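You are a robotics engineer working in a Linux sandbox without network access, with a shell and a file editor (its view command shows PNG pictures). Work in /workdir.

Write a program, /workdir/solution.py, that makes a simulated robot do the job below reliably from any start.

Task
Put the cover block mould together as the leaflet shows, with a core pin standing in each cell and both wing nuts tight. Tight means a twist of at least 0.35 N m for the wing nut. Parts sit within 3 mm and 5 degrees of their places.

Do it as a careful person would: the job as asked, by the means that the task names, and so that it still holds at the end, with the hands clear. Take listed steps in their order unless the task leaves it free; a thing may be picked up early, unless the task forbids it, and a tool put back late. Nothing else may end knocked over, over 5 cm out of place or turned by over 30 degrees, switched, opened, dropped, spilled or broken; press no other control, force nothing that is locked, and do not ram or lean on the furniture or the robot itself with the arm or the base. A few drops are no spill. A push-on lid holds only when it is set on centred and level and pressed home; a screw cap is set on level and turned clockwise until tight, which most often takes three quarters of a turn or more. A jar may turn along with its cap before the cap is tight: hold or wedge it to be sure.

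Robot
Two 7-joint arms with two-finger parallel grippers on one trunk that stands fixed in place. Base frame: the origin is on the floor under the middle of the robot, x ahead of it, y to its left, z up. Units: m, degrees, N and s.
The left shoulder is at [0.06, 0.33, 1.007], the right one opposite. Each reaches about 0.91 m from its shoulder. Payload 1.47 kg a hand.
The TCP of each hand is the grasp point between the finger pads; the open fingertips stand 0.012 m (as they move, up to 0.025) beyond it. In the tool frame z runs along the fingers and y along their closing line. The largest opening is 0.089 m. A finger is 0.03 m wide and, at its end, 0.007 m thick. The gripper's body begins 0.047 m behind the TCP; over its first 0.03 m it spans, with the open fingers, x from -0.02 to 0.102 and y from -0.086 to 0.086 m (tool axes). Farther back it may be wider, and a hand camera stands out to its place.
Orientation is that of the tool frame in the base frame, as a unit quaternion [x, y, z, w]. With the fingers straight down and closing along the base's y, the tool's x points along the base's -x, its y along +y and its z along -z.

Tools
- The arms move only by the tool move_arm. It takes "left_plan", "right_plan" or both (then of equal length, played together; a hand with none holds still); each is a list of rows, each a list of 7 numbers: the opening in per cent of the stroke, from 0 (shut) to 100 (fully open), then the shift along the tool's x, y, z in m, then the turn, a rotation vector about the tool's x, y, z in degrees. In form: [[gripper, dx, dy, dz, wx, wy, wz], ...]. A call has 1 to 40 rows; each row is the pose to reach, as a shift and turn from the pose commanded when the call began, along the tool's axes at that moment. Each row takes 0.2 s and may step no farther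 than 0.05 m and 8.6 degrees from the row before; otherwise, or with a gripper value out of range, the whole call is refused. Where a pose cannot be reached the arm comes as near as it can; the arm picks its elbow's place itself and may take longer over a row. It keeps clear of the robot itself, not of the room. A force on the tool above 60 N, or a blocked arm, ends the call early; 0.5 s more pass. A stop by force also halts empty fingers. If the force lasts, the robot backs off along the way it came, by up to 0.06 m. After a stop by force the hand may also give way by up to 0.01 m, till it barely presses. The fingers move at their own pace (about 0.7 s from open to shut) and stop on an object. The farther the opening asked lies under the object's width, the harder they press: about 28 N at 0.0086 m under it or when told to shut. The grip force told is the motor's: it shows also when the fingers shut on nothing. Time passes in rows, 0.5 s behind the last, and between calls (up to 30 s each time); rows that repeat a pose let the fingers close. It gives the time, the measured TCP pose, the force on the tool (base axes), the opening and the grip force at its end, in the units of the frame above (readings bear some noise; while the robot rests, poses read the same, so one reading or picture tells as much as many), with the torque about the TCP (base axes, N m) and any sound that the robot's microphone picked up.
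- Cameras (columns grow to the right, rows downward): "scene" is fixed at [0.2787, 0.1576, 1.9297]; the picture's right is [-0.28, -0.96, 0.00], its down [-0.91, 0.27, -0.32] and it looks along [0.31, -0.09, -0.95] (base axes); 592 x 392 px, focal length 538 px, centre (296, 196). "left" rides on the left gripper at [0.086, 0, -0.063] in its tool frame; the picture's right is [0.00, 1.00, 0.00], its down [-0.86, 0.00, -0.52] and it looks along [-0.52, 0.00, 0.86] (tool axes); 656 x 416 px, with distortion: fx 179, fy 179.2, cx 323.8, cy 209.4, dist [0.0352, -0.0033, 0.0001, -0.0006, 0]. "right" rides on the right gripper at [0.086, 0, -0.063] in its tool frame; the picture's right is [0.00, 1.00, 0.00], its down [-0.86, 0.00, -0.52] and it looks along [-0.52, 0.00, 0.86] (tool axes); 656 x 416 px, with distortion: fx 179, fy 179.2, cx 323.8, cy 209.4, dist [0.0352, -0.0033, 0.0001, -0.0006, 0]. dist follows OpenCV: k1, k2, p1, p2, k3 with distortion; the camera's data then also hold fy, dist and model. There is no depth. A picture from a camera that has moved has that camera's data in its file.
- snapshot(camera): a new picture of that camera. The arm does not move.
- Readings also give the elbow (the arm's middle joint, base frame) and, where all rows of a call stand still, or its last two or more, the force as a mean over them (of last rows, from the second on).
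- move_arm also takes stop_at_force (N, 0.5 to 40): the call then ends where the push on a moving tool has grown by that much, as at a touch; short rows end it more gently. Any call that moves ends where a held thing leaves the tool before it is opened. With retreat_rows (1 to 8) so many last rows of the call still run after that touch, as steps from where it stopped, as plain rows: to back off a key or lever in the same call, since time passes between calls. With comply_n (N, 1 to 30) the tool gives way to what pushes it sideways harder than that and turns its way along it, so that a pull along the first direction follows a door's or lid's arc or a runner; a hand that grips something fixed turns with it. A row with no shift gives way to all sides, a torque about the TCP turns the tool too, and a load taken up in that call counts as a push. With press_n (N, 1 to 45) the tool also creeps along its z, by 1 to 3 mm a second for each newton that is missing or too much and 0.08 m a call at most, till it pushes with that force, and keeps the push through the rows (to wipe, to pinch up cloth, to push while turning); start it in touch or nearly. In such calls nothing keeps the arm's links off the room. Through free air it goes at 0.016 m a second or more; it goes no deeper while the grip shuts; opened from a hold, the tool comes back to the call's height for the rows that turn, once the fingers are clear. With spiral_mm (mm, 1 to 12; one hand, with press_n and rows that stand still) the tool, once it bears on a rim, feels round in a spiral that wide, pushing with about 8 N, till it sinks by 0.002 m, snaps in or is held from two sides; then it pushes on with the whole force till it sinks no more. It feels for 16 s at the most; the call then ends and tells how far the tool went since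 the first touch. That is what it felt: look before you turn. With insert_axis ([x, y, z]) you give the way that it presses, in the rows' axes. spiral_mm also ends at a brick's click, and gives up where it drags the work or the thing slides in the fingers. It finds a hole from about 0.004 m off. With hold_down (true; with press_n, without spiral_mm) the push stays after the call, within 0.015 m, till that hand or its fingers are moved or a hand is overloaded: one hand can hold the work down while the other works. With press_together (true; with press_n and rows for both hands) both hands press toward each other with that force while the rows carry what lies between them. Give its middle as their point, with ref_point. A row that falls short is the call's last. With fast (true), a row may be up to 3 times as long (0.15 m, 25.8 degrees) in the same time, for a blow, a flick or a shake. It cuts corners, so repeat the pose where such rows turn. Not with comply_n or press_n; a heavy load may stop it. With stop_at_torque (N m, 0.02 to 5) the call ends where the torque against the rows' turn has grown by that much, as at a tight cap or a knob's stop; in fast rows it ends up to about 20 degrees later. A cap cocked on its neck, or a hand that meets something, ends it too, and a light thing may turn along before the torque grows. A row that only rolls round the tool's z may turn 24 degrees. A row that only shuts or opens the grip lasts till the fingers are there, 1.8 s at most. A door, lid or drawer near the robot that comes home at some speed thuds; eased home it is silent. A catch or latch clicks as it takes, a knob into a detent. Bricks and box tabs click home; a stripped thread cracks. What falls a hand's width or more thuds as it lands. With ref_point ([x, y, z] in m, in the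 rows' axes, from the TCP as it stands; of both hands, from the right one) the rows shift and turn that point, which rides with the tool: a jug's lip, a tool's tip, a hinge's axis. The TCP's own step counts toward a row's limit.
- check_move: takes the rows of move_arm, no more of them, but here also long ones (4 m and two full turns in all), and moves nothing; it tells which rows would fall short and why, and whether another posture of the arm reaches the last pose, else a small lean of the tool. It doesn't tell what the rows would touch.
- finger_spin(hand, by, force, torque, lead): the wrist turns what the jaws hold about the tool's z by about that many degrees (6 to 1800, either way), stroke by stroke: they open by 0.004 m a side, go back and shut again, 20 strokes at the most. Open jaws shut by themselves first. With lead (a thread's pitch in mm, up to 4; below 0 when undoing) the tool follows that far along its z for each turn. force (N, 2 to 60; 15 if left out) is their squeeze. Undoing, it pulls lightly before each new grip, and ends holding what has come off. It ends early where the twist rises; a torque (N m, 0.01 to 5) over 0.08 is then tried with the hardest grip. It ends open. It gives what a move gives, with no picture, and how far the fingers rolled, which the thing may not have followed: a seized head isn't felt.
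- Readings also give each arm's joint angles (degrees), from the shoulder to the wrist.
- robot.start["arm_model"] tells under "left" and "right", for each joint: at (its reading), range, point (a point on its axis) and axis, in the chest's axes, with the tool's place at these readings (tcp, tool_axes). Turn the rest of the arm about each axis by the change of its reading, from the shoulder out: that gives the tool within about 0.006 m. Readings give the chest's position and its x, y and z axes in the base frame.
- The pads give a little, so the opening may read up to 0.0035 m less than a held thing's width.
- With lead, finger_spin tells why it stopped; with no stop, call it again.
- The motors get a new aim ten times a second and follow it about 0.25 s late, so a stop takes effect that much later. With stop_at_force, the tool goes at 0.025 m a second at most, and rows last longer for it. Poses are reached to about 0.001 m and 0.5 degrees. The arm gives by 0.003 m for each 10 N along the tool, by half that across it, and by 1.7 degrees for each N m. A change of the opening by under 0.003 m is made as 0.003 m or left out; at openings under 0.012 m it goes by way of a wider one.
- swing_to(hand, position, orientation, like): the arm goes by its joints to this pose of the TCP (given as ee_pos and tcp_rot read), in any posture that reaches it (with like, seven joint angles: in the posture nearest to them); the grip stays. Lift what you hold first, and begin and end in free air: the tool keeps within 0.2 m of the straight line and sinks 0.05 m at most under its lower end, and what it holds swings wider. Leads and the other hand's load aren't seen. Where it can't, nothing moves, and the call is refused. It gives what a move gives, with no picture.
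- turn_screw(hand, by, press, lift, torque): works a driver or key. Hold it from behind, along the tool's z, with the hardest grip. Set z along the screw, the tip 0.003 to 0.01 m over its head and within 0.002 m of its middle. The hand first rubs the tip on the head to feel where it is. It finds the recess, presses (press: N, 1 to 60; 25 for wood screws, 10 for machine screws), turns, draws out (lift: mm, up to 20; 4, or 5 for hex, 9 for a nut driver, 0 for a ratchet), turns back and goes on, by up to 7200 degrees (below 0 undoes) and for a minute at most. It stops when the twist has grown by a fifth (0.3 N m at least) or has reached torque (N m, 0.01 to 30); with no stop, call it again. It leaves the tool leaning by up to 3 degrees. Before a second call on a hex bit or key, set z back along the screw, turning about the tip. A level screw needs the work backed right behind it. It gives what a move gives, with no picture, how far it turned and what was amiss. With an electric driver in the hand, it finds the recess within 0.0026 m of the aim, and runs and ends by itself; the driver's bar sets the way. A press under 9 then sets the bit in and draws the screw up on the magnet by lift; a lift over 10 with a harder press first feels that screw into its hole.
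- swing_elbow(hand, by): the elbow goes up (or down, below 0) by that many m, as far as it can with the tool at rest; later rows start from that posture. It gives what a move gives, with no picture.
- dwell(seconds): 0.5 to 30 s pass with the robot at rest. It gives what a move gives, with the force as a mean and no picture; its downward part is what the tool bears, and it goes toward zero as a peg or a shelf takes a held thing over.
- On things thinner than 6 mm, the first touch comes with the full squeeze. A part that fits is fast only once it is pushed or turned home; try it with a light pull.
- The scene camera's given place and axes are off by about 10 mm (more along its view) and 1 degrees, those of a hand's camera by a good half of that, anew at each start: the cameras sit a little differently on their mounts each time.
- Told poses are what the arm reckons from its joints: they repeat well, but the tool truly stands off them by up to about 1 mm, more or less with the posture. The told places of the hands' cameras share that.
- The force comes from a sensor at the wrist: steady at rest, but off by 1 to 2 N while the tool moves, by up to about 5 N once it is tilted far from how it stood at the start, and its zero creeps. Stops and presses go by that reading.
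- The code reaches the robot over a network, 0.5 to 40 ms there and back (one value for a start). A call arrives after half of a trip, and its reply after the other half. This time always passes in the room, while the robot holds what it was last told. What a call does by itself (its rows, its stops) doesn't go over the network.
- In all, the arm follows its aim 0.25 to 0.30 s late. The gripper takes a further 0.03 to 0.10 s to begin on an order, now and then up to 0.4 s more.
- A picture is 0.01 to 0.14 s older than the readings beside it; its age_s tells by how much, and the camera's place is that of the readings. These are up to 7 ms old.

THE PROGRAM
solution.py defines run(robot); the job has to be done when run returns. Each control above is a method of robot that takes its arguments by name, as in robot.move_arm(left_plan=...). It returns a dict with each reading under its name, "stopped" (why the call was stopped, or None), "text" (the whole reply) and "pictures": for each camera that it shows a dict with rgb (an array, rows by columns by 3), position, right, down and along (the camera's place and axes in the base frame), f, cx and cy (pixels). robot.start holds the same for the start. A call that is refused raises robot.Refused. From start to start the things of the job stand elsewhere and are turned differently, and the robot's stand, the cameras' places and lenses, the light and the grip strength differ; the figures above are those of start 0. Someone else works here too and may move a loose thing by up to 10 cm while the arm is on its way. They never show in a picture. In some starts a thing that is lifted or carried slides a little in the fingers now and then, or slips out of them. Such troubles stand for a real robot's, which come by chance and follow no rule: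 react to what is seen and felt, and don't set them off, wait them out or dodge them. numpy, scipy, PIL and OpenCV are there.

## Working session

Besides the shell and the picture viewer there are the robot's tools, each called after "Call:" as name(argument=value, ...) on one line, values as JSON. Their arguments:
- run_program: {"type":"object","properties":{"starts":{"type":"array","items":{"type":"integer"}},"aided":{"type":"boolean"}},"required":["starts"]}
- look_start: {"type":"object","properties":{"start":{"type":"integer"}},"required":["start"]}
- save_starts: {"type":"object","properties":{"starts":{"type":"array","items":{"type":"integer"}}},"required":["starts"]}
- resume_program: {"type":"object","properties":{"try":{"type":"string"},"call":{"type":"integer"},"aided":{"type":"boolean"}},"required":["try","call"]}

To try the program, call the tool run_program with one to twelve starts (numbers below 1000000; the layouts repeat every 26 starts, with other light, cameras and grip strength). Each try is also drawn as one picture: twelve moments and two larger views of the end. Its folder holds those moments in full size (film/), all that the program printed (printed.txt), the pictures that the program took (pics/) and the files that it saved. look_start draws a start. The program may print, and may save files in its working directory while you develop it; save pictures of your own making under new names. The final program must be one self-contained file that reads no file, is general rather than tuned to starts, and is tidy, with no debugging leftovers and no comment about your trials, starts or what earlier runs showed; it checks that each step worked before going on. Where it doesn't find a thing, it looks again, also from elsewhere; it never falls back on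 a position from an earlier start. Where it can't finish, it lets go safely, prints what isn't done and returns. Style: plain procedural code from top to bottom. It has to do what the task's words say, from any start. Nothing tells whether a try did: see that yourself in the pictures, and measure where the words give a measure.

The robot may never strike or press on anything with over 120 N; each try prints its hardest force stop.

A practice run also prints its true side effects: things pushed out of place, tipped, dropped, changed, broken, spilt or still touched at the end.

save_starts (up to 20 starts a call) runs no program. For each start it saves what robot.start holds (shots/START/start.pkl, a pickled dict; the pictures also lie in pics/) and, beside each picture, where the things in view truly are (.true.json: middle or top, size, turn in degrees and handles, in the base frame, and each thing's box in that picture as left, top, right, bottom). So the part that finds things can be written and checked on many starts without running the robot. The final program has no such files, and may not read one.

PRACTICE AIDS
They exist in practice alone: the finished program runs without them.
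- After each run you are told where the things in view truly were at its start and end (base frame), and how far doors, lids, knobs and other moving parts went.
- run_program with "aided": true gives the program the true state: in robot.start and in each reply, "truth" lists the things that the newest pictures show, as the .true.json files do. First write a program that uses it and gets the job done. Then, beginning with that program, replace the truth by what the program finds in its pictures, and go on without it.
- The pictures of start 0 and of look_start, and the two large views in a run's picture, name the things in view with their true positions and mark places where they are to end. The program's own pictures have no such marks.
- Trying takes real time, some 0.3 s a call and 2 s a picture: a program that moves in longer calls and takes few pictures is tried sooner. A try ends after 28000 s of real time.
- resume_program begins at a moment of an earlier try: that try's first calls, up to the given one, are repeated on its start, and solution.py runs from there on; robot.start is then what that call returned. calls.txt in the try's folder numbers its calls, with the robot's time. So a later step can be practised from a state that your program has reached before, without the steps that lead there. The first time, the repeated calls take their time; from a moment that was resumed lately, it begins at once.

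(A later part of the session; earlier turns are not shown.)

```bash
cd /workdir && cat src/p3_motion.py src/p4_survey.py
```

```text
# ---------------------------------------------------------------- moving

def call(control, hand, aim, arguments):
    """Moves a hand and keeps track of the part in it; returns why the move was stopped, or None."""
    world["reply"] = getattr(world["robot"], control)(**arguments)
    stopped, part = world["reply"]["stopped"], world["held"]
    world["aim"][hand] = tool_pose(hand) if stopped or "press_n" in arguments else aim
    if part:
        part["pose"] = tool_pose(part["hand"]) @ part["in hand"]
        gap = world["reply"][part["hand"] + "_finger_gap"]
        if gap < 0.002:
            world["held"] = None
            lose(part, "slipped out of the fingers")
        if not holds_width(part["hand"], part["width"]):
            part["width"] = gap
            raise RuntimeError(f"a {part['kind']} shifted in the fingers")
    return stopped


def forget(part):
    part["last seen"], part["pose"], part["place"] = part["pose"], None, None


def lose(part, why):
    forget(part)
    raise RuntimeError(f"a {part['kind']} {why}")


def holds_width(hand, width):
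    return abs(world["reply"][hand + "_finger_gap"] - width) < 0.003


def tool_pose(hand, reply=None):
    reply = reply or world["reply"]
    turn = Rotation.from_quat(reply[hand + "_tcp_rot"]).as_rotvec(degrees=True)
    return frame(reply[hand + "_ee_pos"] + world["offset"][hand], turn)


def tool_frame(position, heading, lean=(0, 0, 0)):
    """Fingers down with the camera toward the heading, then turned by the lean."""
    return frame(position, lean) @ frame(turn=(0, 0, heading)) @ frame(turn=(180, 0, 0))


def lean_of(pose):
    return np.degrees(np.arccos(np.clip(-pose[2, 2], -1, 1)))


def heading_and_lean(pose):
    lean = unit(np.cross(-UP, pose[:3, 2])) * angle_between(-UP, pose[:3, 2])
    return bearing((frame(turn=-lean) @ pose)[:3, 0]), lean


def heading_of(hand):
    return heading_and_lean(world["aim"][hand])[0]


def stretch_and_roll(hand, pose):
    """The distance from shoulder to wrist, and about how far the last joint is turned."""
    out = (pose[:3, 3] - SHOULDER[hand]) @ pose[:3, :3]
    return np.hypot(np.hypot(*out[:2]) - WRIST_ASIDE, out[2] - WRIST_BEHIND), bearing(out)


def within_reach(hand, pose):
    stretch, roll = stretch_and_roll(hand, pose)
    return STRETCH_RANGE[0] < stretch < STRETCH_RANGE[1] and abs(roll) < ROLL_LIMIT


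def poses_between(hand, start, end, step=0.04):
    """A straight way that turns the hand round the side on which its last joint has room."""
    (heading, lean), (end_heading, end_lean) = heading_and_lean(start), heading_and_lean(end)
    turn = stretch_and_roll(hand, end)[1] - stretch_and_roll(hand, start)[1]
    turn += wrap(end_heading - heading - turn)
    if abs(turn) > 345:
        turn = wrap(turn)
    shift = end[:3, 3] - start[:3, 3]
    count = int(max(np.linalg.norm(shift) / step, (abs(turn) + np.linalg.norm(end_lean - lean)) / 8)) + 1
    return [tool_frame(start[:3, 3] + share * shift, heading + share * turn, lean + share * (end_lean - lean))
            for share in np.arange(1, count + 1) / count]


def follow(hand, poses, **options):
    opening = float(np.clip(100 * world["opening"][hand] / STROKE, 0, 100))
    for first in range(0, len(poses), 30):
        batch = poses[first:first + 30]
        steps = [inverse(world["aim"][hand]) @ pose for pose in batch]
        rows = [[opening, *step[:3, 3].tolist(), *turn_of(step).tolist()] for step in steps]
        stopped = call("move_arm", hand, batch[-1], {hand + "_plan": rows, **options})
        if stopped:
            return stopped
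    return None


def move_straight(hand, pose, step=0.015, **options):
    return follow(hand, poses_between(hand, world["aim"][hand], pose, step) + 2 * [pose], **options)


def viewpoint(hand, target, roll, height, outward=0, sideways=0):
    """A pose that has the target in clear sight; the hand leans outward as far as its reach demands."""
    out = unit((target - SHOULDER[hand]) * [1, 1, 0])
    for extra in range(0, 200, 5):
        lean = min(outward + extra, 30)
        pose = tool_frame((0, 0, 0), bearing(out) + roll, lean * np.cross(out, UP) + sideways * out)
        camera, sight = apply(pose, [CAMERA_AT, CLEAR_SIGHT])
        distance = (height + max(camera[2], 0)) / -sight[2]
        pose = moved(pose, target - distance * sight - camera - 0.003 * (outward + extra - lean) * out)
        if stretch_and_roll(hand, pose)[0] < STRETCH_RANGE[1] - 0.02:
            break
    return pose


def upright_posture(hand, pose):
    """About the joint angles that reach the pose with the elbow straight up."""
    roll = stretch_and_roll(hand, pose)[1]
    for _ in range(3):
        wrist = apply(pose @ frame(turn=roll * UP), (-WRIST_ASIDE, 0, -WRIST_BEHIND)) - SHOULDER[hand]
        stretch = np.linalg.norm(wrist)
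        at_shoulder, at_elbow = (np.degrees(np.arccos(np.clip((a * a + b * b - c * c) / (2 * a * b), -1, 1)))
                                 for a, b, c in ((UPPER_ARM, stretch, FOREARM), (UPPER_ARM, FOREARM, stretch)))
        lift, bend = angle_between(UP, wrist) - at_shoulder - ELBOW_OFFSET, ELBOW_STRAIGHT + 180 - at_elbow
        forearm = frame(turn=(0, 0, bearing(wrist))) @ frame(turn=(0, lift + bend, 0))
        roll = bearing(forearm[:3, 2] @ pose[:3, :3])
    fingers, mirror = pose[:3, 2] @ forearm[:3, :3], MIRROR[hand]
    return [float(angle) for angle in (-mirror * bearing(wrist), lift, 0, bend, -mirror * bearing(fingers),
                                       angle_between(UP, fingers), mirror * roll)]


def swing(hand, pose):
    position = (pose[:3, 3] - world["offset"][hand]).tolist()
    orientation = Rotation.from_matrix(pose[:3, :3]).as_quat().tolist()
    return call("swing_to", hand, pose, {"hand": hand, "position": position, "orientation": orientation,
                                         "like": upright_posture(hand, pose)})


def set_opening(hand, gap):
    world["opening"][hand] = min(gap, STROKE)
    follow(hand, [world["aim"][hand]])


def other_hand(hand):
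    return HANDS[1 - HANDS.index(hand)]


def nearest_hand(point):
    return min(HANDS, key=lambda hand: np.linalg.norm(point - SHOULDER[hand]))


def toward_wall(point):
    """How far a point lies along the bench toward the wall at its right end."""
    return (point - world["bench"][:3, 3]) @ world["bench"][:3, 0]


def elbow_excess(hand, pose):
    """By how much the elbow comes too near the wall; as near as the shoulder is always safe."""
    turn, lift = upright_posture(hand, pose)[:2]
    upper_arm = frame(SHOULDER[hand], -MIRROR[hand] * turn * UP) @ frame(turn=(0, lift + ELBOW_OFFSET, 0))
    allowed = max(toward_wall(SHOULDER[hand]) + 0.02, BENCH[0] - 0.13)
    return max(toward_wall(apply(upper_arm, UPPER_ARM * UP)) - allowed, 0)


def parked(hand, roll=0):
    place = SHOULDER[hand] * [0, 1.09, 0] + [0.30, 0, 1.07]
    place += np.clip(toward_wall(place) - (BENCH[0] - 0.11), 0, 0.08) * np.array([1.6, 0.8, 0])
    return tool_frame(place, bearing(place - SHOULDER[hand]) + roll)


def obstacles(things, idle_hand):
    return things + [{"kind": "walls", "pose": world["bench"]}, {"kind": "hand", "pose": idle_hand}]


def room_on_way(hand, poses, enough):
    """The least distance of the hand, and of the part in it, from everything else."""
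    part = world["held"]
    things = obstacles(things_but(part) + [bench_top()], tool_pose(other_hand(hand)))
    shape = hand_shape(round(1000 * world["reply"][hand + "_finger_gap"]))
    for pose in poses:
        enough = clearance(shape, pose, things, enough)
        if part:
            enough = clearance(world["shapes"][part["kind"]], pose @ part["in hand"], things, enough)
    return enough


def drawn_back(hand, pose, height, pull):
    """The pose lifted to at least a height and drawn toward the shoulder, farther if the reach demands."""
    inward = unit((SHOULDER[hand] - pose[:3, 3]) * [1, 1, 0])
    spare = (SHOULDER[hand] - pose[:3, 3]) @ inward - 0.3
    pose = moved(pose, max(height - pose[2, 3], 0) * UP + min(max(spare, 0), pull) * inward)
    while stretch_and_roll(hand, pose)[0] > STRETCH_RANGE[1]:
        pose = moved(pose, 0.002 * inward)
    return pose


def clear_way(hand, end):
    """The legs of the lowest way to a pose that keeps clear of everything known; near its ends it may be tighter."""
    start = world["aim"][hand]
    ends = [(pose[:3, 3], room_on_way(hand, [pose], 0.025)) for pose in (start, end)]
    elbow_at_ends = max(elbow_excess(hand, start), elbow_excess(hand, end))
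    least_stretch = min(STRETCH_RANGE[0], *(stretch_and_roll(hand, pose)[0] - 0.01 for pose in (start, end)))

    def is_clear(pose, wanted, elbow_allowed):
        needed = min(wanted, *(room + 0.1 * np.linalg.norm(pose[:3, 3] - point) for point, room in ends))
        return (elbow_excess(hand, pose) < elbow_allowed and stretch_and_roll(hand, pose)[0] > least_stretch
                and room_on_way(hand, [pose], wanted) >= needed - 0.003)

    low, high = sorted((start[2, 3], end[2, 3]))
    heights = [low] + [min(high + lift, world["bench"][2, 3] + 0.42) for lift in (0, 0.03, 0.06, 0.1, 0.16, 0.26)]
    pulls = (0, 0.05, 0.12, 0.22, -0.08, -0.18)
    for wanted, elbow_slack in ((0.025, 0.002), (0.02, 0.02), (0.012, 0.04)):
        for pull, height in sorted(product(pulls, heights), key=lambda detour: np.abs(detour).sum()):
            corners = [start, drawn_back(hand, start, height, pull), drawn_back(hand, end, height, pull), end]
            legs = [poses_between(hand, a, b, 0.015) for a, b in zip(corners, corners[1:]) if not np.allclose(a, b)]
            if all(is_clear(pose, wanted, elbow_at_ends + elbow_slack) for leg in legs for pose in leg):
                return legs
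    raise RuntimeError(f"the {hand} hand has no clear way")


def travel(hand, end):
    for leg in clear_way(hand, drawn_back(hand, end, 0, 0)):
        tilting = angle_between(leg[0][:3, 2], leg[-1][:3, 2])
        for stage in np.array_split(leg, int(max(len(leg) / 13, tilting / 25)) + 1):
            if swing(hand, stage[-1]):
                raise RuntimeError(f"the {hand} hand was stopped on its way")


def park(hand):
    """Draws a hand back to its shoulder, out of the other's way."""
    if np.linalg.norm((tool_pose(hand) - parked(hand))[:3, 3]) > 0.02:
        rolls = (np.clip(stretch_and_roll(hand, tool_pose(hand))[1], -100, 100), 0, 90, -90)
        travel(hand, max((parked(hand, roll) for roll in rolls), key=lambda pose: room_on_way(hand, [pose], 0.03)))


def lower(hand, pose, force):
    """Goes slowly to a pose, or until a touch; returns how far above the pose the hand ended."""
    move_straight(hand, pose, 0.004, stop_at_force=force)
    return tool_pose(hand)[2, 3] - pose[2, 3]


def rise(hand, height):
    move_straight(hand, drawn_back(hand, raised(world["aim"][hand], height), 0, 0))


def slid_out(pose):
    """The pose that takes leaning fingers out level, from under anything that overhangs them."""
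    level = unit(np.cross(pose[:3, 1], UP))
    forward = pose[:3, 2] @ level
    return moved(pose, -0.045 * np.sign(forward) * level) if abs(forward) > 0.6 else pose


def withdraw(hand):
    move_straight(hand, drawn_back(hand, backed(world["aim"][hand], HOVER), 0, 0))

# ---------------------------------------------------------------- finding the things

def look_at(hand, target, roll, height, outward=0, sideways=0):
    """A list with a view of the target, from higher up if need be; empty if the hand cannot get there.

    Roll and sideways lean are given for the left hand and mirrored for the right one.
    """
    park(other_hand(hand))
    if world["opening"][hand] < STROKE:
        set_opening(hand, STROKE)
    for extra in (0, 0.05, 0.1, 0.15):
        pose = viewpoint(hand, target, MIRROR[hand] * roll, height + extra, outward, MIRROR[hand] * sideways)
        if within_reach(hand, pose) and not elbow_excess(hand, pose) and room_on_way(hand, [pose], 0.03) >= 0.03:
            try:
                travel(hand, pose)
            except (RuntimeError, world["robot"].Refused):
                continue
            return [look(hand)]
    return []


def look_over_bench(hand, turn=0):
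    """Views of the half of the bench on the hand's side."""
    spots = ((0.14, 0.10, 120), (0.10, -0.18, 100), (0.38, -0.15, 80), (0.28, 0, 140), (0.38, 0.12, 100))
    return [view for x, y, roll in spots
            for view in look_at(hand, apply(world["plate"]["pose"], (-MIRROR[hand] * x, y, 0)), roll - turn, 0.22)]


def look_closely(pose, rolls=(130, 20, -100)):
    """Views of a spot on the bench from several sides."""
    target = np.append(pose[:2, 3], world["plate"]["pose"][2, 3])
    return [view for roll in rolls for view in look_at(nearest_hand(target), target, roll, 0.16)]


def find_plate(views):
    """Places the plate roughly, from views that are not calibrated yet."""
    forget_calibration()
    levels = [frame((0, 0, z)) for z in (-0.005, 0.015, 0.035)]
    for score, pose in islice(search("slab", views, world["bench"], BENCH + 0.15, levels, [], cell=0.008), 1):
        if score > 0.25:
            set_plate(pose if pose[1, 0] < 0 else moved(pose, turn=180 * UP))
    return world["plate"]["pose"] is not None


def survey():
    """Calibrates the hand cameras on the plate, and returns their views of the whole bench."""
    start = world["robot"].start
    first_views = [make_view(picture, name, start) for name, picture in start["pictures"].items()]
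    angles = ((-135, 0.20, 0, 0), (-90, 0.14, 25, 0), (-35, 0.14, 5, -20),
              (20, 0.15, 20, 0), (80, 0.12, 0, 0), (135, 0.16, 10, 15))
    find_plate(first_views)
    for attempt in range(3):
        for hand in HANDS:
            park(hand)
        first_views.append(look("scene"))
        if not find_plate(first_views):
            for hand in HANDS:
                first_views += look_at(hand, SHOULDER[hand] * [0, 0.4, 0] + [0.6, 0, 0.75], 130 - 60 * attempt, 0.3)
            continue
        plate_views, bench_views = [], []
        for hand in HANDS:
            plate_views += [view for angle in angles for view in look_at(hand, world["plate"]["pose"][:3, 3], *angle)]
            bench_views += look_over_bench(hand)
        calibrate("slab", [plate_outline(view) for view in plate_views], (40, 30, 20, 12, 8, 5, 3))
        calibrate("plate", plate_views, (5, 4, 3, 3, 3, 2, 2, 2, 1.5))
        support = calibrate("plate", plate_views + bench_views, (2, 2, 1.5))
        log("calibrated", support, world["scale"], world["plate"]["pose"])  # dev
        if support > 0.7 - 0.08 * attempt:
            world["green"] = np.median([plate_green(view) for view in plate_views])
            return plate_views + bench_views
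        first_views += plate_views
    raise RuntimeError("the base plate was not found")


def parts_of(kind):
    return [thing for thing in world["things"] if thing["kind"] == kind]


def level_on_bench(position, heading):
    return frame([*position[:2], world["bench"][2, 3]], heading * UP)


def resting(kind, turn):
    """The pose of a part that is turned like this and touches the ground under the origin."""
    shape, pose = world["shapes"][kind], frame(turn=turn)
    return moved(pose, -np.append(apply(pose, shape["middle"])[:2], apply(pose, shape["corners"])[:, 2].min()))


def rests_of(kind):
    """The ways in which a part may rest on the bench: as it was laid out, then fallen over."""
    racked = [frame(mm((0, 0, RACK_FLOOR)))] if kind in ("divider", "pin") else []
    standing = [] if kind == "pin" else [np.eye(4)]
    return racked + standing + [resting(kind, turn) for turn in FALLEN[kind]]


def place_pose(place):
    return world["plate"]["pose"] @ frame(mm(place[:3]), place[3] * UP)


def open_places(kind):
    return [place for place in PLACES[kind] if place not in [part["place"] for part in parts_of(kind)]]


def leanings(pose):
    """A pin's pose in its hole, upright and then tipped in every direction."""
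    return [pose] + [moved(pose, turn=turn) for tilt in (8, 4) for turn in ring(0, 0, 0, tilt, tilt + 2)]


def seen_at(part, place, views):
    """The part's pose if the views show it in or over a place of the mould, else None."""
    kind, home = part["kind"], place_pose(place)
    if kind == "pin":
        return recognise(part, leanings(home), views, (0.001, 0.001, 0.002), (2, 2, 0))
    guesses = [moved(home, mm(height) * UP, heading * UP) for height in range(0, round(ENTRY[kind]) + 1, 6)
               for heading in (range(0, 180, 20) if kind == "nut" else [0])]
    seen = recognise(part, guesses, views, (0.002, 0.002, 0.003), (2, 2, 4))
    return grooved_way_round(seen, views, things_but(part)) if kind == "side" and seen is not None else seen


def sits_at(kind, pose, place):
    """Whether a pose is within the leaflet's tolerance of a place, at its middle and at its top."""
    off, points = inverse(place_pose(place)) @ pose, world["shapes"][kind]["middle"] * [[1], [2]]
    if np.linalg.norm(off[:3, 3]) < 0.03: log("   sits", ((apply(off, points) - points)[0] * 1000).round(1), turn_of(off).round(1))  # dev
    return np.linalg.norm(apply(off, points) - points, axis=1).max() < 0.003 and np.linalg.norm(turn_of(off)) < 4.5


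def take_stock(kind, views):
    """Gives the parts of a kind the poses in which the views show them laid out."""
    for part, found in zip(parts_of(kind), detect(kind, views, world["bench"], 0.92 * BENCH, rests_of(kind)[:1], things_but())):
        part["pose"] = found["pose"]
        log("   found", kind, part["pose"])  # dev


def find_dividers(views):
    for pair in detect("divider pair", views, world["bench"], 0.92 * BENCH, [np.eye(4)], things_but())[:1]:
        world["things"].append({"kind": "divider rack", "pose": pair["pose"]})
        for divider, x in zip(parts_of("divider"), (-RACK_SLOT_X, RACK_SLOT_X)):
            divider["pose"] = pair["pose"] @ frame(mm((x, 0, RACK_FLOOR)))
            log("   found", "divider", divider["pose"])  # dev


def add_pin_rack():
    feet = np.array([pin["pose"][:3, 3] for pin in parts_of("pin") if pin["pose"] is not None])
    if len(feet) == len(PLACES["pin"]):
        row = np.linalg.svd(feet - feet.mean(axis=0))[2][0]
        world["things"].append({"kind": "pin rack", "pose": level_on_bench(feet.mean(axis=0), bearing(row))})


def find_things(views):
    world["things"] += detect_leaflet(views)
    world["things"] += [{"kind": kind, "pose": None, "last seen": None, "place": None, "bound for": None, "failed grasps": []}
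                        for kind, places in PLACES.items() for _ in places]
    for kind in ("block", "side", "nut", "pin"):
        take_stock(kind, views)
    add_pin_rack()
    find_dividers(views)
    world["things"] += detect("cube", views, world["bench"], 0.92 * BENCH, [np.eye(4)], things_but())[:3]


def may_have_moved(thing, views):
    """Whether the thing is a loose part that the views do not show where it was; one that falls can knock others away."""
    loose = thing["kind"] in PLACES and thing["place"] is None
    return loose and conviction(thing["kind"], thing["pose"], views, things_but(thing)) < 0.35


def locate(part, views, centre):
    """The pose of a lost part round a point: in a place of the mould, on the bench, or tumbled; or None."""
    kind, others = part["kind"], [thing for thing in things_but() if not may_have_moved(thing, views)]
    for leaflet in parts_of("leaflet"):
        if kind in ("side", "block") and np.linalg.norm(leaflet["pose"][:3, 3] - centre) < 0.35:
            follow_leaflet(leaflet, views)
    on_bench = [thing["pose"] for thing in detect(kind, views, level_on_bench(centre, 0), (0.24, 0.24), rests_of(kind), others)]
    fitted = [seen_at(part, place, views) for place in open_places(kind)]
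    tumbled = detect_tumbled(kind, on_bench + search_tumbled(kind, views, centre, others), views, others)
    best, most = None, 0.0
    for poses, doubt, least in ((fitted, 0, 0.56), (on_bench, 0, 0.5), (tumbled, 0.06, 0.5)):
        for pose in poses:
            merit = 0 if pose is None else conviction(kind, pose, views, others) - doubt
            if merit > max(most, least):
                best, most = pose, merit
                log("   found", kind, "fitted" if poses is fitted else "bench" if poses is on_bench else "tumbled", merit, pose)  # dev
    if kind == "side" and best is not None:
        best = grooved_way_round(best, views, others)
        if best[2, 2] < 0.5 and part["last seen"] is not None and best[:3, 0] @ part["last seen"][:3, 0] < 0:
            best = flipped(best, 1)
    return best


def hints_at(part):
    """Yields where to look for a lost part: where it was last seen, then at what is most like it on the bench."""
    kind = part["kind"]
    if part["last seen"] is not None:
        yield part["last seen"]
    for turn in (0, 200):
        views = [view for hand in HANDS for view in look_over_bench(hand, turn)]
        arguments = kind, views, world["bench"], 0.97 * BENCH, rests_of(kind), things_but()
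        yield from [thing["pose"] for thing in detect(*arguments)[:2]]
        yield from [pose for _, pose in islice(search(*arguments), 3)]


def find_again(part):
    for number, hint in enumerate(hints_at(part)):
        views = look_closely(hint, np.array([145, 60, -25, -110]) - 17 * (number % 3))
        part["pose"] = locate(part, views, hint[:3, 3]) if views else None
        if part["pose"] is not None:
            for thing in things_but(part):
                if clearance(world["shapes"][part["kind"]], part["pose"], [thing]) < 0 and may_have_moved(thing, views):
                    forget(thing)
            return
    raise RuntimeError(f"a {part['kind']} was not found")
```

```bash
cd /workdir && cat src/p5_plan.py
```

```text
# ---------------------------------------------------------------- choosing hand and grip

def lowest_point(grasp, gap):
    """How high the hand's lowest corner is over the bench."""
    return apply(grasp, hand_shape(round(1000 * gap))["corners"])[:, 2].min() - world["bench"][2, 3]


def off_the_bench(grasp, width, point, beyond):
    """The grasp with the pads slid up until they clear the bench, or None if they then miss the point held."""
    too_low = max(min((point[2] - world["bench"][2, 3]) / 4, 0.003) - lowest_point(grasp, width), 0)
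    aside = np.clip(2 * too_low * grasp[2, 0], -0.011, 0.011)
    back = max(too_low - aside * grasp[2, 0], 0) / -grasp[2, 2]
    return grasp @ frame((aside, 0, -back)) if back < beyond + 0.001 else None


def grips(part):
    """Yields the ways to take a part, each with the tool's pose on the bench and in the part's frame.

    A grip may be askew: the closing pads then turn the part square to them, about the point held.
    """
    for number, (across, width, point, beyond) in enumerate(HOLDS[part["kind"]]):
        if abs((part["pose"] @ frame(turn=across))[2, 1]) > 0.72:
            continue
        self_squaring = part["kind"] in ("side", "block", "nut") and width != WING_SPAN
        skews = [(0, 0, 0)] + self_squaring * [(0, 0, -20), (0, 0, 20), (-10, 0, 0), (10, 0, 0)]
        for flip, pitch, skew in product((0, 180), np.arange(-180, 180, 7.5), skews):
            square = tool_frame(mm(point), flip, across)
            pitched = frame(turn=(0, pitch, 0)) @ frame((0, 0, mm(beyond) - fingertip(mm(width))))
            ideal = part["pose"] @ square @ frame(turn=skew) @ pitched
            if lean_of(ideal) > LEAN_LIMIT:
                continue
            squared = ideal @ inverse(square @ pitched)
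            grasp = off_the_bench(ideal, mm(width), apply(part["pose"], mm(point)), mm(beyond))
            for slack in () if grasp is None else (0.010, 0.005):
                yield {"grasp": grasp, "squared": squared, "on part": inverse(squared) @ grasp, "width": mm(width),
                       "gap": min(mm(width) + 2 * slack + 0.0007 * np.abs(skew).max(), STROKE),
                       "least width": mm(width) - 0.003, "straight": number == 0 and pitch == 0,
                       "cost": 50 * any(skew) + 1500 * np.linalg.norm(grasp - ideal)
                       + 25 * (number > 0 and part["kind"] != "pin")}


def pinch(points, depth):
    """Where pads that reach to a depth meet points of the tool frame, and how apt these are to squeeze out."""
    x, y, z = points.T
    held, near = ((np.abs(x) < 0.013 + margin) & (z < depth - 0.002 + margin) for margin in (0, 0.003))
    if held.sum() < 20:
        return 0.0, 0.0, np.inf
    low, high = y[held].min(), y[held].max()
    first, second = (points[held & (np.abs(y - end) < 0.0015)].mean(axis=0)[::2] for end in (low, high))
    taper = (np.ptp(y[near]) - (high - low)) / 0.006
    return low, high, taper + np.linalg.norm(first - second) / (high - low + 0.015)


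def makeshift_grips(part, others):
    """Yields grips on whatever stands out of a part, good enough to lift it out of a tight spot."""
    shape = world["shapes"][part["kind"]]
    probes = shape["middle"] + np.random.default_rng(0).uniform(-1, 1, (100000, 3)) * shape["half"]
    skin = apply(part["pose"], probes[np.abs(distance_to(shape, probes) + 0.0003) < 0.0003][:4000])
    leans = [np.zeros(3), *ring(0, 0, 0, 15, 8), *ring(0, 0, 0, 32, 8)]
    for lean, heading, aside in product(leans, range(0, 180, 15), (0, -0.008, 0.008, -0.016, 0.016)):
        level = bearing(world["bench"][:3, 0]) + heading
        pose = tool_frame(apply(part["pose"], shape["core"]), level, lean) @ frame((aside, 0, 0))
        points = apply(inverse(pose), skin)
        top = points[np.abs(points[:, 0]) < 0.015, 2].min(initial=0)
        for bite in (0.008, 0.012, 0.016, 0.022, 0.03):
            low, high, risk = pinch(points, top + bite)
            width = high - low
            if risk > 1.2 or release_gap(width) > STROKE:
                continue
            grasp = pose @ frame((0, (low + high) / 2, top + bite - fingertip(width)))
            if clearance(hand_shape(round(500 * width)), grasp, others, 0.001) < 0.001:
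                break
            for grasp in (grasp, grasp @ frame(turn=180 * UP)):
                yield {"grasp": grasp, "on part": inverse(part["pose"]) @ grasp, "width": width, "least width": 0.0025,
                       "gap": width + 0.008, "cost": 150 * risk + 1000 * abs(aside) + 0.5 / bite}


def strain(hand, pose, height):
    """What it costs to lean, roll and stretch for a pose; infinite if the way down to it is out of reach."""
    above = raised(pose, height)
    if lean_of(pose) > LEAN_LIMIT or not (within_reach(hand, pose) and within_reach(hand, above)):
        return np.inf
    stretch, roll = stretch_and_roll(hand, above)
    return lean_of(pose) + abs(roll) / 30 + 20 * stretch + 800 * max(stretch - 0.63, 0)


def awkwardness(hand, pose, gap, others):
    """What it costs to bring the hand to a pose with a cramped wrist or close by other things."""
    swivel, bend, roll = upright_posture(hand, pose)[4:]
    if abs(swivel) > 110 or abs(roll) > 168 or lowest_point(pose, gap) < 0 or elbow_excess(hand, pose):
        return np.inf
    room, things = 0.009, obstacles(others, parked(other_hand(hand)))
    for on_the_way in (pose, backed(pose, 0.02), backed(pose, 0.04), backed(pose, 0.06), raised(pose, 0.03)):
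        room = clearance(hand_shape(round(1000 * gap)), on_the_way, things, room)
        if room < 0.002:
            return np.inf
    return 8000 * (0.009 - room) + 4 * max(20 - bend, 0)


def plan_move(part, ways, targets, height, others):
    """The cheapest of the ways to carry the part to one of the target poses, or None."""
    options = [(way["cost"] + strain(way["hand"], target @ way["on part"], height), way, target)
               for way in ways if way.get("taking") != np.inf for target in targets]
    best, least = None, np.inf
    for cost, way, target in sorted(options, key=lambda option: option[0]):
        if cost >= least:
            break
        if "taking" not in way:
            way["taking"] = awkwardness(way["hand"], way["grasp"], way["gap"], others + [part])
            if clearance(hand_shape(round(1000 * way["width"])), way["grasp"], others, 0) < -0.0015:
                way["taking"] = np.inf
        cost += way["taking"]
        if cost < least:
            cost += awkwardness(way["hand"], target @ way["on part"], release_gap(way["width"]), others)
        if cost < least:
            best, least = dict(way, target=target, cost=cost), cost
    return best


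def release_gap(width):
    return width + 0.010


def with_hands(part, options):
    """The grips that a hand can reach, each with that hand; those that keep failing cost more, then drop out."""
    ways = []
    for grip, hand in product(options, HANDS):
        failures = sum(is_alike(grip["grasp"], failed) for failed in part["failed grasps"])
        cost = grip["cost"] + strain(hand, grip["grasp"], HOVER) + 80 * (failures == 2)
        if failures <= 2 and cost < np.inf:
            ways.append(dict(grip, hand=hand, cost=cost))
    return ways


def ways_to_take(part, others):
    shape = world["shapes"][part["kind"]]
    room = clearance(shape, part["pose"], others, 0.003) - 0.001
    return with_hands(part, [grip for grip in grips(part) if clearance(shape, grip["squared"], others, 0.003) > room])


def plan_fitting(part, place, others):
    """A move straight to the part's place in the mould. A nut has to be held by its wing tips, from above."""
    kind = part["kind"]
    ways = [way for way in ways_to_take(part, others) if kind != "nut" or way["straight"]]
    targets = [place_pose(place) @ frame(turn=turn * UP) for turn in range(0, 360, 30 if kind == "nut" else SYMMETRY[kind])]
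    return plan_move(part, ways, targets, mm(ENTRY[kind]) + 0.015, others)


def free_spots(near, others, spacing):
    """Spots on the bench that have room round them, by their distance from the near points and from a shoulder."""
    spots = apply(world["bench"], grid(BENCH - 0.15, spacing)).reshape(-1, 3)
    for thing in others:
        spots = spots[distance_to(world["shapes"][thing["kind"]], apply(inverse(thing["pose"]), spots)) > 0.055]
    stretch = np.array([np.linalg.norm((spots - SHOULDER[hand])[:, :2], axis=1) for hand in HANDS]).min(axis=0)
    detour = sum(np.linalg.norm(spots - point, axis=1) for point in near)
    return spots[np.argsort(detour + 3 * np.maximum(np.abs(stretch - 0.52) - 0.06, 0))]


def can_slide_out(move, others):
    end = slid_out(move["target"] @ move["on part"])
    return awkwardness(move["hand"], end, release_gap(move["width"]), others) < np.inf


def moves_to_spot(part, ways, turn, spot, others):
    """The moves that set the part down on a spot in this turn, one for each heading that works, cheapest first."""
    kind = part["kind"]
    rests = [resting(kind, turn)] + (kind != "side" and turn != UPRIGHT) * [resting(kind, turn) @ frame(turn=180 * UP)]
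    moves = []
    for rest in rests:
        suited = [way for way in ways if lean_of(rest @ way["on part"]) < LEAN_LIMIT
                  and lowest_point(frame(spot) @ rest @ way["on part"], way["width"]) > 0]
        for heading in range(0, 360, 30):
            target = frame(spot, heading * UP) @ rest
            if clearance(world["shapes"][kind], target, others, 0.05) > 0.04:
                move = plan_move(part, suited, [target], HOVER, others)
                if move and can_slide_out(move, others):
                    moves.append(dict(move, ground=frame(spot, heading * UP)))
    return sorted(moves, key=lambda move: move["cost"])


def stages_of(kind):
    """The turns in which a part can be set down, each with the one that it ends in; the most useful come first."""
    return [(UPRIGHT, UPRIGHT)] + SETTLES.get(kind, []) + [(turn, turn) for turn in FALLEN[kind]]


def plan_stopover(part, place, others, stages, spots):
    """A move to a spot on the bench from which the part can be fitted, or brought to an earlier one of the stages."""
    ways = ways_to_take(part, others)
    for number, (turn, settled) in enumerate(stages):
        tries = ((spot, move) for spot in spots[:80:1 if turn == UPRIGHT else 5]
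                 for move in moves_to_spot(part, ways, turn, spot, others)[:2 if settled == UPRIGHT else 12])
        for spot, move in islice(tries, 36):
            then = dict(part, pose=move["ground"] @ resting(part["kind"], settled))
            fitting = plan_fitting(then, place, others)
            if fitting and fitting["cost"] < (90 if settled == UPRIGHT else np.inf):
                return dict(move, stays=turn == settled)
            if settled != UPRIGHT and plan_stopover(then, place, others, stages[:number], [spot]):
                return dict(move, stays=turn == settled)
    return None


def plan_next(part, place):
    """The next move of a part: straight to its place, unless that is awkward and a stopover is possible."""
    others, goal = things_but(part), place_pose(place)[:3, 3]
    fitting = plan_fitting(part, place, others)
    if fitting and (fitting["cost"] < 130 or part["kind"] == "pin"):
        return fitting
    spots = free_spots([part["pose"][:3, 3], goal], others, 0.04)
    spots = spots[np.linalg.norm((spots - SHOULDER[nearest_hand(goal)])[:, :2], axis=1) < 0.66]
    return plan_stopover(part, place, others, stages_of(part["kind"]), spots) or fitting


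def plan_rescue(part):
    """A move that lifts the part out by a makeshift grip and lets it settle on a free spot, or None."""
    others, rest = things_but(part), resting(part["kind"], turn_of(part["pose"]))
    ways = with_hands(part, makeshift_grips(part, others))
    for spot in free_spots([part["pose"][:3, 3]], others, 0.06)[:25]:
        targets = [target for target in (frame(spot, heading * UP) @ rest for heading in (0, -60, 60))
                   if clearance(world["shapes"][part["kind"]], target, others, 0.07) > 0.06]
        move = plan_move(part, ways, targets, HOVER, others)
        if move:
            return move
    return None


def openness(part, shift, others):
    """How much room a part has on a way along the bench, and how handy it lies at the end."""
    points = apply(part["pose"], world["shapes"][part["kind"]]["points"]) + shift * [[[0.3]], [[0.65]], [[1]]]
    room = np.min([distance_to(world["shapes"][thing["kind"]], apply(inverse(thing["pose"]), points))
                   for thing in others], axis=0)
    end = middle_of(part) + shift
    stretch = np.linalg.norm((end - SHOULDER[nearest_hand(end)])[:2])
    return np.minimum(room, 0.06).mean() + 2 * min(room.min(), 0) - 0.3 * max(abs(stretch - 0.55) - 0.1, 0)


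def plan_drag(part):
    """The hand, where it sets its shut fingertips on the part, and the shift that draws the part into the open."""
    others, shape = things_but(part), world["shapes"][part["kind"]]
    core, corners = apply(part["pose"], shape["core"]), apply(part["pose"], shape["corners"])
    touches = []
    for hand, off_centre, outward, sideways in product(HANDS, (0, 0.7), range(0, 61, 10), (0, -20, 20)):
        point = core + off_centre * (min(corners, key=lambda corner: np.linalg.norm(corner - SHOULDER[hand])) - core)
        out = unit((point - SHOULDER[hand]) * [1, 1, 0])
        for roll in range(-150, 151, 30):
            pose = tool_frame((0, 0, 0), bearing(out) + roll, outward * np.cross(out, UP) + sideways * out)
            tips = apply(pose, box(-0.015, 0.015, -0.007, 0.007, fingertip(0), fingertip(0)))
            pose = moved(pose, point - tips[tips[:, 2] < tips[:, 2].min() + 0.001].mean(axis=0))
            if strain(hand, pose, HOVER) < np.inf:
                while clearance(hand_shape(0), pose, [part], 0.001) < 0:
                    pose = raised(pose, 0.003)
                cost = 100 * off_centre + strain(hand, pose, 0.03) + awkwardness(hand, pose, 0, others)
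                touches.append((cost, hand, pose))
    for shift in sorted(ring(0, 0, 0, 0.06), key=lambda shift: -openness(part, shift, others))[:8]:
        for cost, hand, pose in sorted(touches, key=lambda touch: touch[0]):
            way = [moved(pose, share * shift) for share in (0.25, 0.5, 0.75, 1)]
            if cost < np.inf and all(strain(hand, on, 0.03) + awkwardness(hand, on, 0, others) < np.inf for on in way):
                return hand, pose, shift
    return lose(part, "lies out of the fingers' reach")
```

```bash
cd /workdir && cat src/p6_job.py
```

```text
# ---------------------------------------------------------------- handling the parts

def approach(hand, grasp, gap):
    park(other_hand(hand))
    set_opening(hand, gap)
    travel(hand, backed(grasp, HOVER))


def confirm(part, hand):
    """Looks whether the part is still where it was; returns the small correction to its pose."""
    known = part["pose"]
    slid_along = [known @ frame((slide, 0, 0)) for slide in np.linspace(-0.1, 0.1, 20) if part["kind"] == "side"]
    seen = recognise(part, [known] + slid_along, [look(hand)], (0.003, 0.003, 0), (0, 0, 4))
    if seen is None or np.linalg.norm((seen - known)[:3, 3]) > 0.01:
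        lose(part, "is no longer where it was")
    if part["kind"] == "pin" and known[2, 2] > 0.9:
        seen[:3, :3] = known[:3, :3]
    part["pose"] = seen
    return seen @ inverse(known)


def take(part, move):
    """Grips a part and lifts it. One that is wedged askew turns square to the pads only as it comes free."""
    hand = move["hand"]
    part["failed grasps"].append(move["grasp"])
    approach(hand, move["grasp"], move["gap"])
    grasp = confirm(part, hand) @ move["grasp"]
    move_straight(hand, backed(grasp, HOVER - 0.01))
    if lower(hand, grasp, 8) > 0.008:
        withdraw(hand)
        lose(part, "could not be reached")
    set_opening(hand, 0)
    gap = world["reply"][hand + "_finger_gap"]
    if not move["least width"] < gap < move["width"] + 0.007:
        set_opening(hand, move["gap"])
        withdraw(hand)
        lose(part, "was not gripped")
    miss = apply(inverse(tool_pose(hand)), grasp[:3, 3]) * [1, 0, 1]
    width = gap if gap < move["width"] - 0.003 else move["width"]
    part.update({"hand": hand, "width": width, "in hand": frame(miss) @ inverse(move["on part"])})
    world["held"] = part
    rise(hand, max(HOVER, mm(ENTRY[part["kind"]]) + 0.005))
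    part["failed grasps"].clear()


def drag(part):
    """Presses the shut fingertips on a part that cannot be gripped, and draws it into the open."""
    hand, touch, shift = plan_drag(part)
    log("PLAN drag", part["kind"], hand, heading_and_lean(touch)[1].round(), shift)  # dev
    part["failed grasps"].append(touch)
    approach(hand, raised(touch, 0.015), 0)
    touch = moved(touch, apply(confirm(part, hand), touch[:3, 3]) - touch[:3, 3])
    move_straight(hand, raised(touch, 0.015))
    lower(hand, raised(touch, -0.008), 4)
    pressed = raised(tool_pose(hand), -0.004)
    move_straight(hand, pressed, 0.002)
    move_straight(hand, moved(pressed, shift), 0.004, stop_at_force=30)
    forget(part)
    withdraw(hand)


def check_grip(part, view):
    """Measures how the part sits between the pads. Of a thin part, seen edge-on, only a slide down shows."""
    tool, leeway = tool_pose(part["hand"]), 1 if part["width"] > 0.008 else 0.05
    down = unit(tool[2, 1] * tool[:3, 1] - UP)
    axes = np.column_stack([np.cross(tool[:3, 1], down), tool[:3, 1], down])
    guesses = [moved(part["pose"], slide * down) for slide in np.arange(0, 0.027, 0.003)]
    rocking = 3 if part["kind"] == "nut" else 0.3
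    seen = recognise(part, guesses, [view], (0.002 * leeway, 0.0003, 0.003), (rocking, 4 * leeway, 0.3), axes)
    if seen is not None:
        log("   in hand change", np.round((inverse(tool) @ seen - part["in hand"])[:3, 3] * 1000, 1), turn_of(inverse(tool) @ seen @ inverse(part["in hand"])).round(1))  # dev
        part["pose"], part["in hand"] = seen, inverse(tool) @ seen


def carrying(part, pose, height=0.0):
    """The tool's pose that has the held part at a height over a pose."""
    return raised(pose, height) @ inverse(part["in hand"])


def release(part):
    world["held"] = None
    set_opening(part["hand"], release_gap(part["width"]))


def set_down(part, pose):
    hand = part["hand"]
    travel(hand, carrying(part, pose, 0.05))
    check_grip(part, look(hand))
    move_straight(hand, carrying(part, pose, 0.035))
    lower(hand, carrying(part, pose, -0.004), 5)
    release(part)
    part["pose"] = pose
    move_straight(hand, slid_out(world["aim"][hand]), 0.004, stop_at_force=10)
    withdraw(hand)


def aim(part, target):
    """Brings the held part over its place; returns that place as the hand's own camera sees it from there."""
    hand, plate, entry = part["hand"], world["plate"], mm(ENTRY[part["kind"]])
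    move_straight(hand, carrying(part, target, entry + 0.015))
    view = look(hand)
    check_grip(part, view)
    seen, support = fit_pose("plate", plate["pose"], [view], things_but(plate), (0.001, 0.001, 0), (0, 0, 0.3), reaches=(3, 2))
    log("   plate", support, np.round((seen @ inverse(plate["pose"]) @ target - target)[:3, 3] * 1000, 1), turn_of(seen @ inverse(plate["pose"])).round(2))  # dev
    target = seen @ inverse(plate["pose"]) @ target
    move_straight(hand, carrying(part, target, entry + 0.006))
    return target


def let_pin_stand(pin, target):
    """Lets go of a pin gently. It has play in its hole; if it tips, it is gripped and set upright again."""
    hand, foot = pin["hand"], target[:3, 3]
    target = raised(target, (pin["pose"] - target)[2, 3])
    centred = carrying(pin, target)
    for regrips_left in range(5, -1, -1):
        move_straight(hand, carrying(pin, target))
        world["held"] = None
        set_opening(hand, pin["width"] + 0.001)
        release(pin)
        seen = recognise(pin, leanings(target), [look(hand)], (0.001, 0.001, 0.001), (2, 2, 0))
        if seen is None or angle_between(seen[:3, 2], UP) < 1.8 or not regrips_left:
            return
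        along_pads = turn_of(seen @ inverse(target)) @ centred[:3, 1] * centred[:3, 1]
        move_straight(hand, frame(foot, along_pads / 2) @ frame(-foot) @ centred)
        set_opening(hand, 0)
        guesses = [moved(target, turn=along_pads)] + leanings(target)
        seen = recognise(pin, guesses, [look(hand)], (0.001, 0.001, 0.001), (2, 2, 0))
        pin["in hand"] = inverse(tool_pose(hand)) @ (guesses[0] if seen is None else seen)
        world["held"] = pin


def insert(part, target):
    """Lowers the held part into its place, feeling for the way in where it meets a rim."""
    hand, entry = part["hand"], mm(ENTRY[part["kind"]])
    on_rim = max(entry / 2, 0.0065)
    travel(hand, carrying(part, target, world["plate"]["pose"][2, 3] + OVER_MOULD - target[2, 3]))
    for _ in range(2):
        seen = aim(part, target)
        home = carrying(part, seen, -0.003)
        short = lower(hand, home, 10)
        log("   short", round(short * 1000 - 3, 1))  # dev
        if short > 0.0065:
            short = lower(hand, home, 16)
            log("   short again", round(short * 1000 - 3, 1))  # dev
        if short > on_rim:
            follow(hand, [world["aim"][hand]] * 3, press_n=10, spiral_mm=4, insert_axis=(-UP @ home[:3, :3]).tolist())
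            short = lower(hand, raised(tool_pose(hand), home[2, 3] - tool_pose(hand)[2, 3]), 8)
            log("   short after spiral", round(short * 1000 - 3, 1))  # dev
        if short <= on_rim:
            if part["kind"] == "pin":
                let_pin_stand(part, seen)
            else:
                release(part)
            part["pose"] = target
            withdraw(hand)
            return
        rise(hand, entry + 0.018 - short)
    raise RuntimeError(f"a {part['kind']} did not go in")


def twist(hand, axis, angle, step, lead=0.0, **options):
    """Turns the hand clockwise about an upright axis, and lets it sink by lead for each full turn."""
    count = int(np.ceil(abs(angle) / step))
    start = frame(-axis) @ world["aim"][hand]
    return follow(hand, [frame(axis - lead * turn / 360 * UP, -turn * UP) @ start
                         for turn in angle * np.arange(1, count + 1) / count], **options)


def start_thread(nut, place):
    """Sets the held nut on its stud and gives it a half turn, until a light pull shows that it has caught."""
    hand, entry, stud = nut["hand"], mm(ENTRY["nut"]), place_pose(place)[:3, 3]
    heading = bearing(stud - SHOULDER[hand]) + TWIST_ROLL
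    target = frame(stud, bearing((tool_frame(stud, heading) @ nut["in hand"])[:3, 0]) * UP)
    for _ in range(3):
        travel(hand, carrying(nut, target, entry + 0.03))
        seen = aim(nut, target)
        axis = seen[:3, 3]
        lower(hand, carrying(nut, seen, entry - 0.008), 5)
        log("   nut short", round((nut["pose"][2, 3] - seen[2, 3] - entry) * 1000, 1))  # dev
        if twist(hand, axis, HALF_TURN, 8, mm(THREAD_PITCH) + 0.001, stop_at_torque=0.25):
            twist(hand, axis, -abs(wrap(heading - heading_of(hand))), 8, mm(THREAD_PITCH))
        elif move_straight(hand, raised(world["aim"][hand], 0.005), 0.001, stop_at_force=4):
            release(nut)
            nut["pose"] = frame(axis + entry * UP, (heading_of(hand) + 90) * UP)
            return
        rise(hand, 0.02)
    raise RuntimeError("a nut did not catch on its stud")


def wind_on(hand, axis, angle, snug):
    """Turns the gripped nut on, in small steps once it is snug; returns the twist that it then takes."""
    end, twists = heading_of(hand) - angle, [0.0, 0.0, 0.0]
    if snug or twist(hand, axis, angle, 12, mm(THREAD_PITCH), stop_at_torque=SNUG_TWIST):
        for _ in range(round((wrap(heading_of(hand) - end - 90) + 90) / 3)):
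            twist(hand, axis, 3, 3)
            twists.append(world["reply"][hand + "_moment"][2])
            if np.median(twists[-3:]) >= TIGHT_TWIST:
                break
        log("   twists", np.round(twists[3:], 2))  # dev
    return np.median(twists[-3:])


def tighten(nut, place, hand):
    """Winds a nut down its stud until it is tight. It is held by its hub, where the pads' edges drive the wings."""
    seat, wide = place_pose(place)[2, 3], release_gap(mm(WING_SPAN))
    axis, to_go = np.append(nut["pose"][:2, 3], seat), nut["pose"][2, 3] - seat
    end = bearing(axis - SHOULDER[hand]) - TWIST_ROLL
    angle, torque = min((bearing(nut["pose"][:3, 0]) - end - 10) % 180 + 10, HALF_TURN), 0.0
    for _ in range(24):
        hub = tool_frame(axis + (max(to_go + mm(0.6), mm(4)) + fingertip(mm(HUB_WIDTH))) * UP, end + angle)
        if np.linalg.norm((tool_pose(hand) - hub)[:3, 3]) > 0.03:
            approach(hand, hub, wide)
        twist(hand, axis, wrap(heading_of(hand) - end - 90) + 90 - angle, 22.5)
        move_straight(hand, hub)
        set_opening(hand, 0)
        on_stud = holds_width(hand, mm(HUB_WIDTH))
        if on_stud:
            torque = wind_on(hand, axis, angle, torque > SNUG_TWIST)
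        set_opening(hand, wide)
        to_go, angle = to_go - mm(THREAD_PITCH) * angle / 360, HALF_TURN
        if not on_stud or torque >= TIGHT_TWIST:
            break
    log("   to go", to_go)  # dev
    nut["pose"] = frame(axis, (heading_of(hand) + 20) * UP)
    rise(hand, HOVER)
    if torque < TIGHT_TWIST or to_go > 0.007:
        lose(nut, "did not come tight on its block")


def put_away(part):
    """Sets the held part down on a free spot, in whichever way its grip allows."""
    others = things_but(part)
    way = {"hand": part["hand"], "on part": inverse(part["in hand"]), "width": part["width"], "cost": 0, "taking": 0}
    for (turn, _), spot in product(stages_of(part["kind"]), free_spots([part["pose"][:3, 3]], others, 0.06)[:25]):
        for move in moves_to_spot(part, [way], turn, spot, others)[:1]:
            set_down(part, move["target"])
            forget(part)
            return


def let_down(part):
    """Lowers the held part onto whatever is under it, and lets go."""
    lower(part["hand"], raised(world["aim"][part["hand"]], -0.3), 5)
    release(part)
    forget(part)
    withdraw(part["hand"])


def lift_clear(hand):
    if tool_pose(hand)[2, 3] < world["bench"][2, 3] + 0.13:
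        move_straight(hand, drawn_back(hand, raised(tool_pose(hand), HOVER), 0, 0), 0.004, stop_at_force=20)


# ---------------------------------------------------------------- the job

def attempt(action, *arguments):
    """Runs an action and tells whether it went through."""
    try:
        action(*arguments)
        return True
    except (RuntimeError, world["robot"].Refused) as setback:
        print("Setback:", setback)
        return False


def recover():
    """Gets the hands up and empty after a setback."""
    if world["held"]:
        attempt(set_opening, world["held"]["hand"], 0)
    for hand in HANDS:
        attempt(lift_clear, hand)
    for action in (put_away, put_away, let_down, let_down, release):
        if world["held"]:
            attempt(action, world["held"])


def pair_up(kind):
    """Pairs the loose parts of a kind with the open places; first come those that lie in the mould or are under way."""
    loose = [part for part in parts_of(kind) if part["place"] is None and part["pose"] is not None]
    places = open_places(kind)
    distances = np.array([[np.linalg.norm((place_pose(place) - part["pose"])[:2, 3]) for part in loose]
                          for place in places])
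    under_way = np.array([[part["bound for"] == place for part in loose] for place in places])
    costs = distances ** 2 - under_way - 2 * (distances < 0.03)
    pairs = sorted(zip(*linear_sum_assignment(costs)), key=lambda pair: min(costs[pair], 0.09 ** 2))
    return [(loose[column], places[row]) for row, column in pairs]


def advance(part, place):
    """Fits a part, or else moves it to where it can be fitted from; returns False if no hand can grip it."""
    kind, off = part["kind"], inverse(place_pose(place)) @ part["pose"]
    if kind == "nut" and np.linalg.norm(off[:2, 3]) < 0.004 and off[2, 2] > 0.98:
        tighten(part, place, nearest_hand(part["pose"][:3, 3]))
    elif not sits_at(kind, part["pose"], place):
        move = plan_next(part, place)
        if not move:
            return False
        log("PLAN", kind, place, move["hand"], round(move["cost"]), round(move["gap"], 3), heading_and_lean(move["grasp"])[1].round(), "stays" in move and ("STOPOVER", move["stays"], move["target"][:3, 3].round(3)))  # dev
        part["bound for"] = place
        take(part, move)
        if "stays" in move:
            set_down(part, move["target"])
            if not move["stays"]:
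                forget(part)
            return True
        if kind == "nut":
            start_thread(part, place)
            tighten(part, place, move["hand"])
        else:
            insert(part, move["target"])
    part["place"] = place
    return True


def dislodge(part):
    """Brings a part that offers no proper grip into the open, by a makeshift grip or else by dragging it."""
    move = plan_rescue(part)
    log("PLAN rescue", part["kind"], move and (move["hand"], round(move["cost"]), round(move["width"], 4), heading_and_lean(move["grasp"])[1].round()))  # dev
    if move and (lies_on_mould(part) or move["cost"] < 220 + 60 * len(part["failed grasps"])):
        take(part, move)
        set_down(part, move["target"])
        forget(part)
    else:
        drag(part)


def lies_on_mould(part):
    return (np.abs(apply(inverse(world["plate"]["pose"]), middle_of(part))) < world["shapes"]["slab"]["half"])[:2].all()


def work_on(kind):
    for part in 2 * parts_of(kind):
        if part["pose"] is None:
            find_again(part)
    pairs = pair_up(kind)
    for part, place in pairs:
        if advance(part, place):
            return
        if lies_on_mould(part):
            break
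    dislodge(part)


def inspect(kind):
    """Looks whether the fitted parts of a kind sit in their places; those that do not count as lost."""
    views = look_closely(world["plate"]["pose"])
    for part in parts_of(kind):
        seen = seen_at(part, part["place"], views)
        if seen is None or not sits_at(kind, seen, part["place"]):
            print(f"Setback: a {kind} does not sit in its place")
            forget(part)


def fit_all(kind):
    for _ in range(len(PLACES[kind]) + SPARE_TRIES):
        if not attempt(work_on, kind):
            recover()
        if not open_places(kind) and kind != "nut":
            attempt(inspect, kind)
        if not open_places(kind):
            return
    raise RuntimeError(f"the {kind}s could not all be fitted")


def assemble():
    find_things(survey())
    for kind in PLACES:
        fit_all(kind)


def run(robot):
    plate = {"kind": "plate", "pose": None}
    world.update(robot=robot, reply=robot.start, held=None, plate=plate, things=[plate])
    forget_calibration()
    world.update(opening=dict.fromkeys(HANDS, STROKE), aim={hand: tool_pose(hand) for hand in HANDS})
    attempt(assemble)
    for hand in HANDS:
        attempt(park, hand)
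    undone = [f"{len(open_places(kind))} x {kind}" for kind in PLACES if open_places(kind)]
    print("Not fitted: " + ", ".join(undone) if undone else "The mould is put together.")
```

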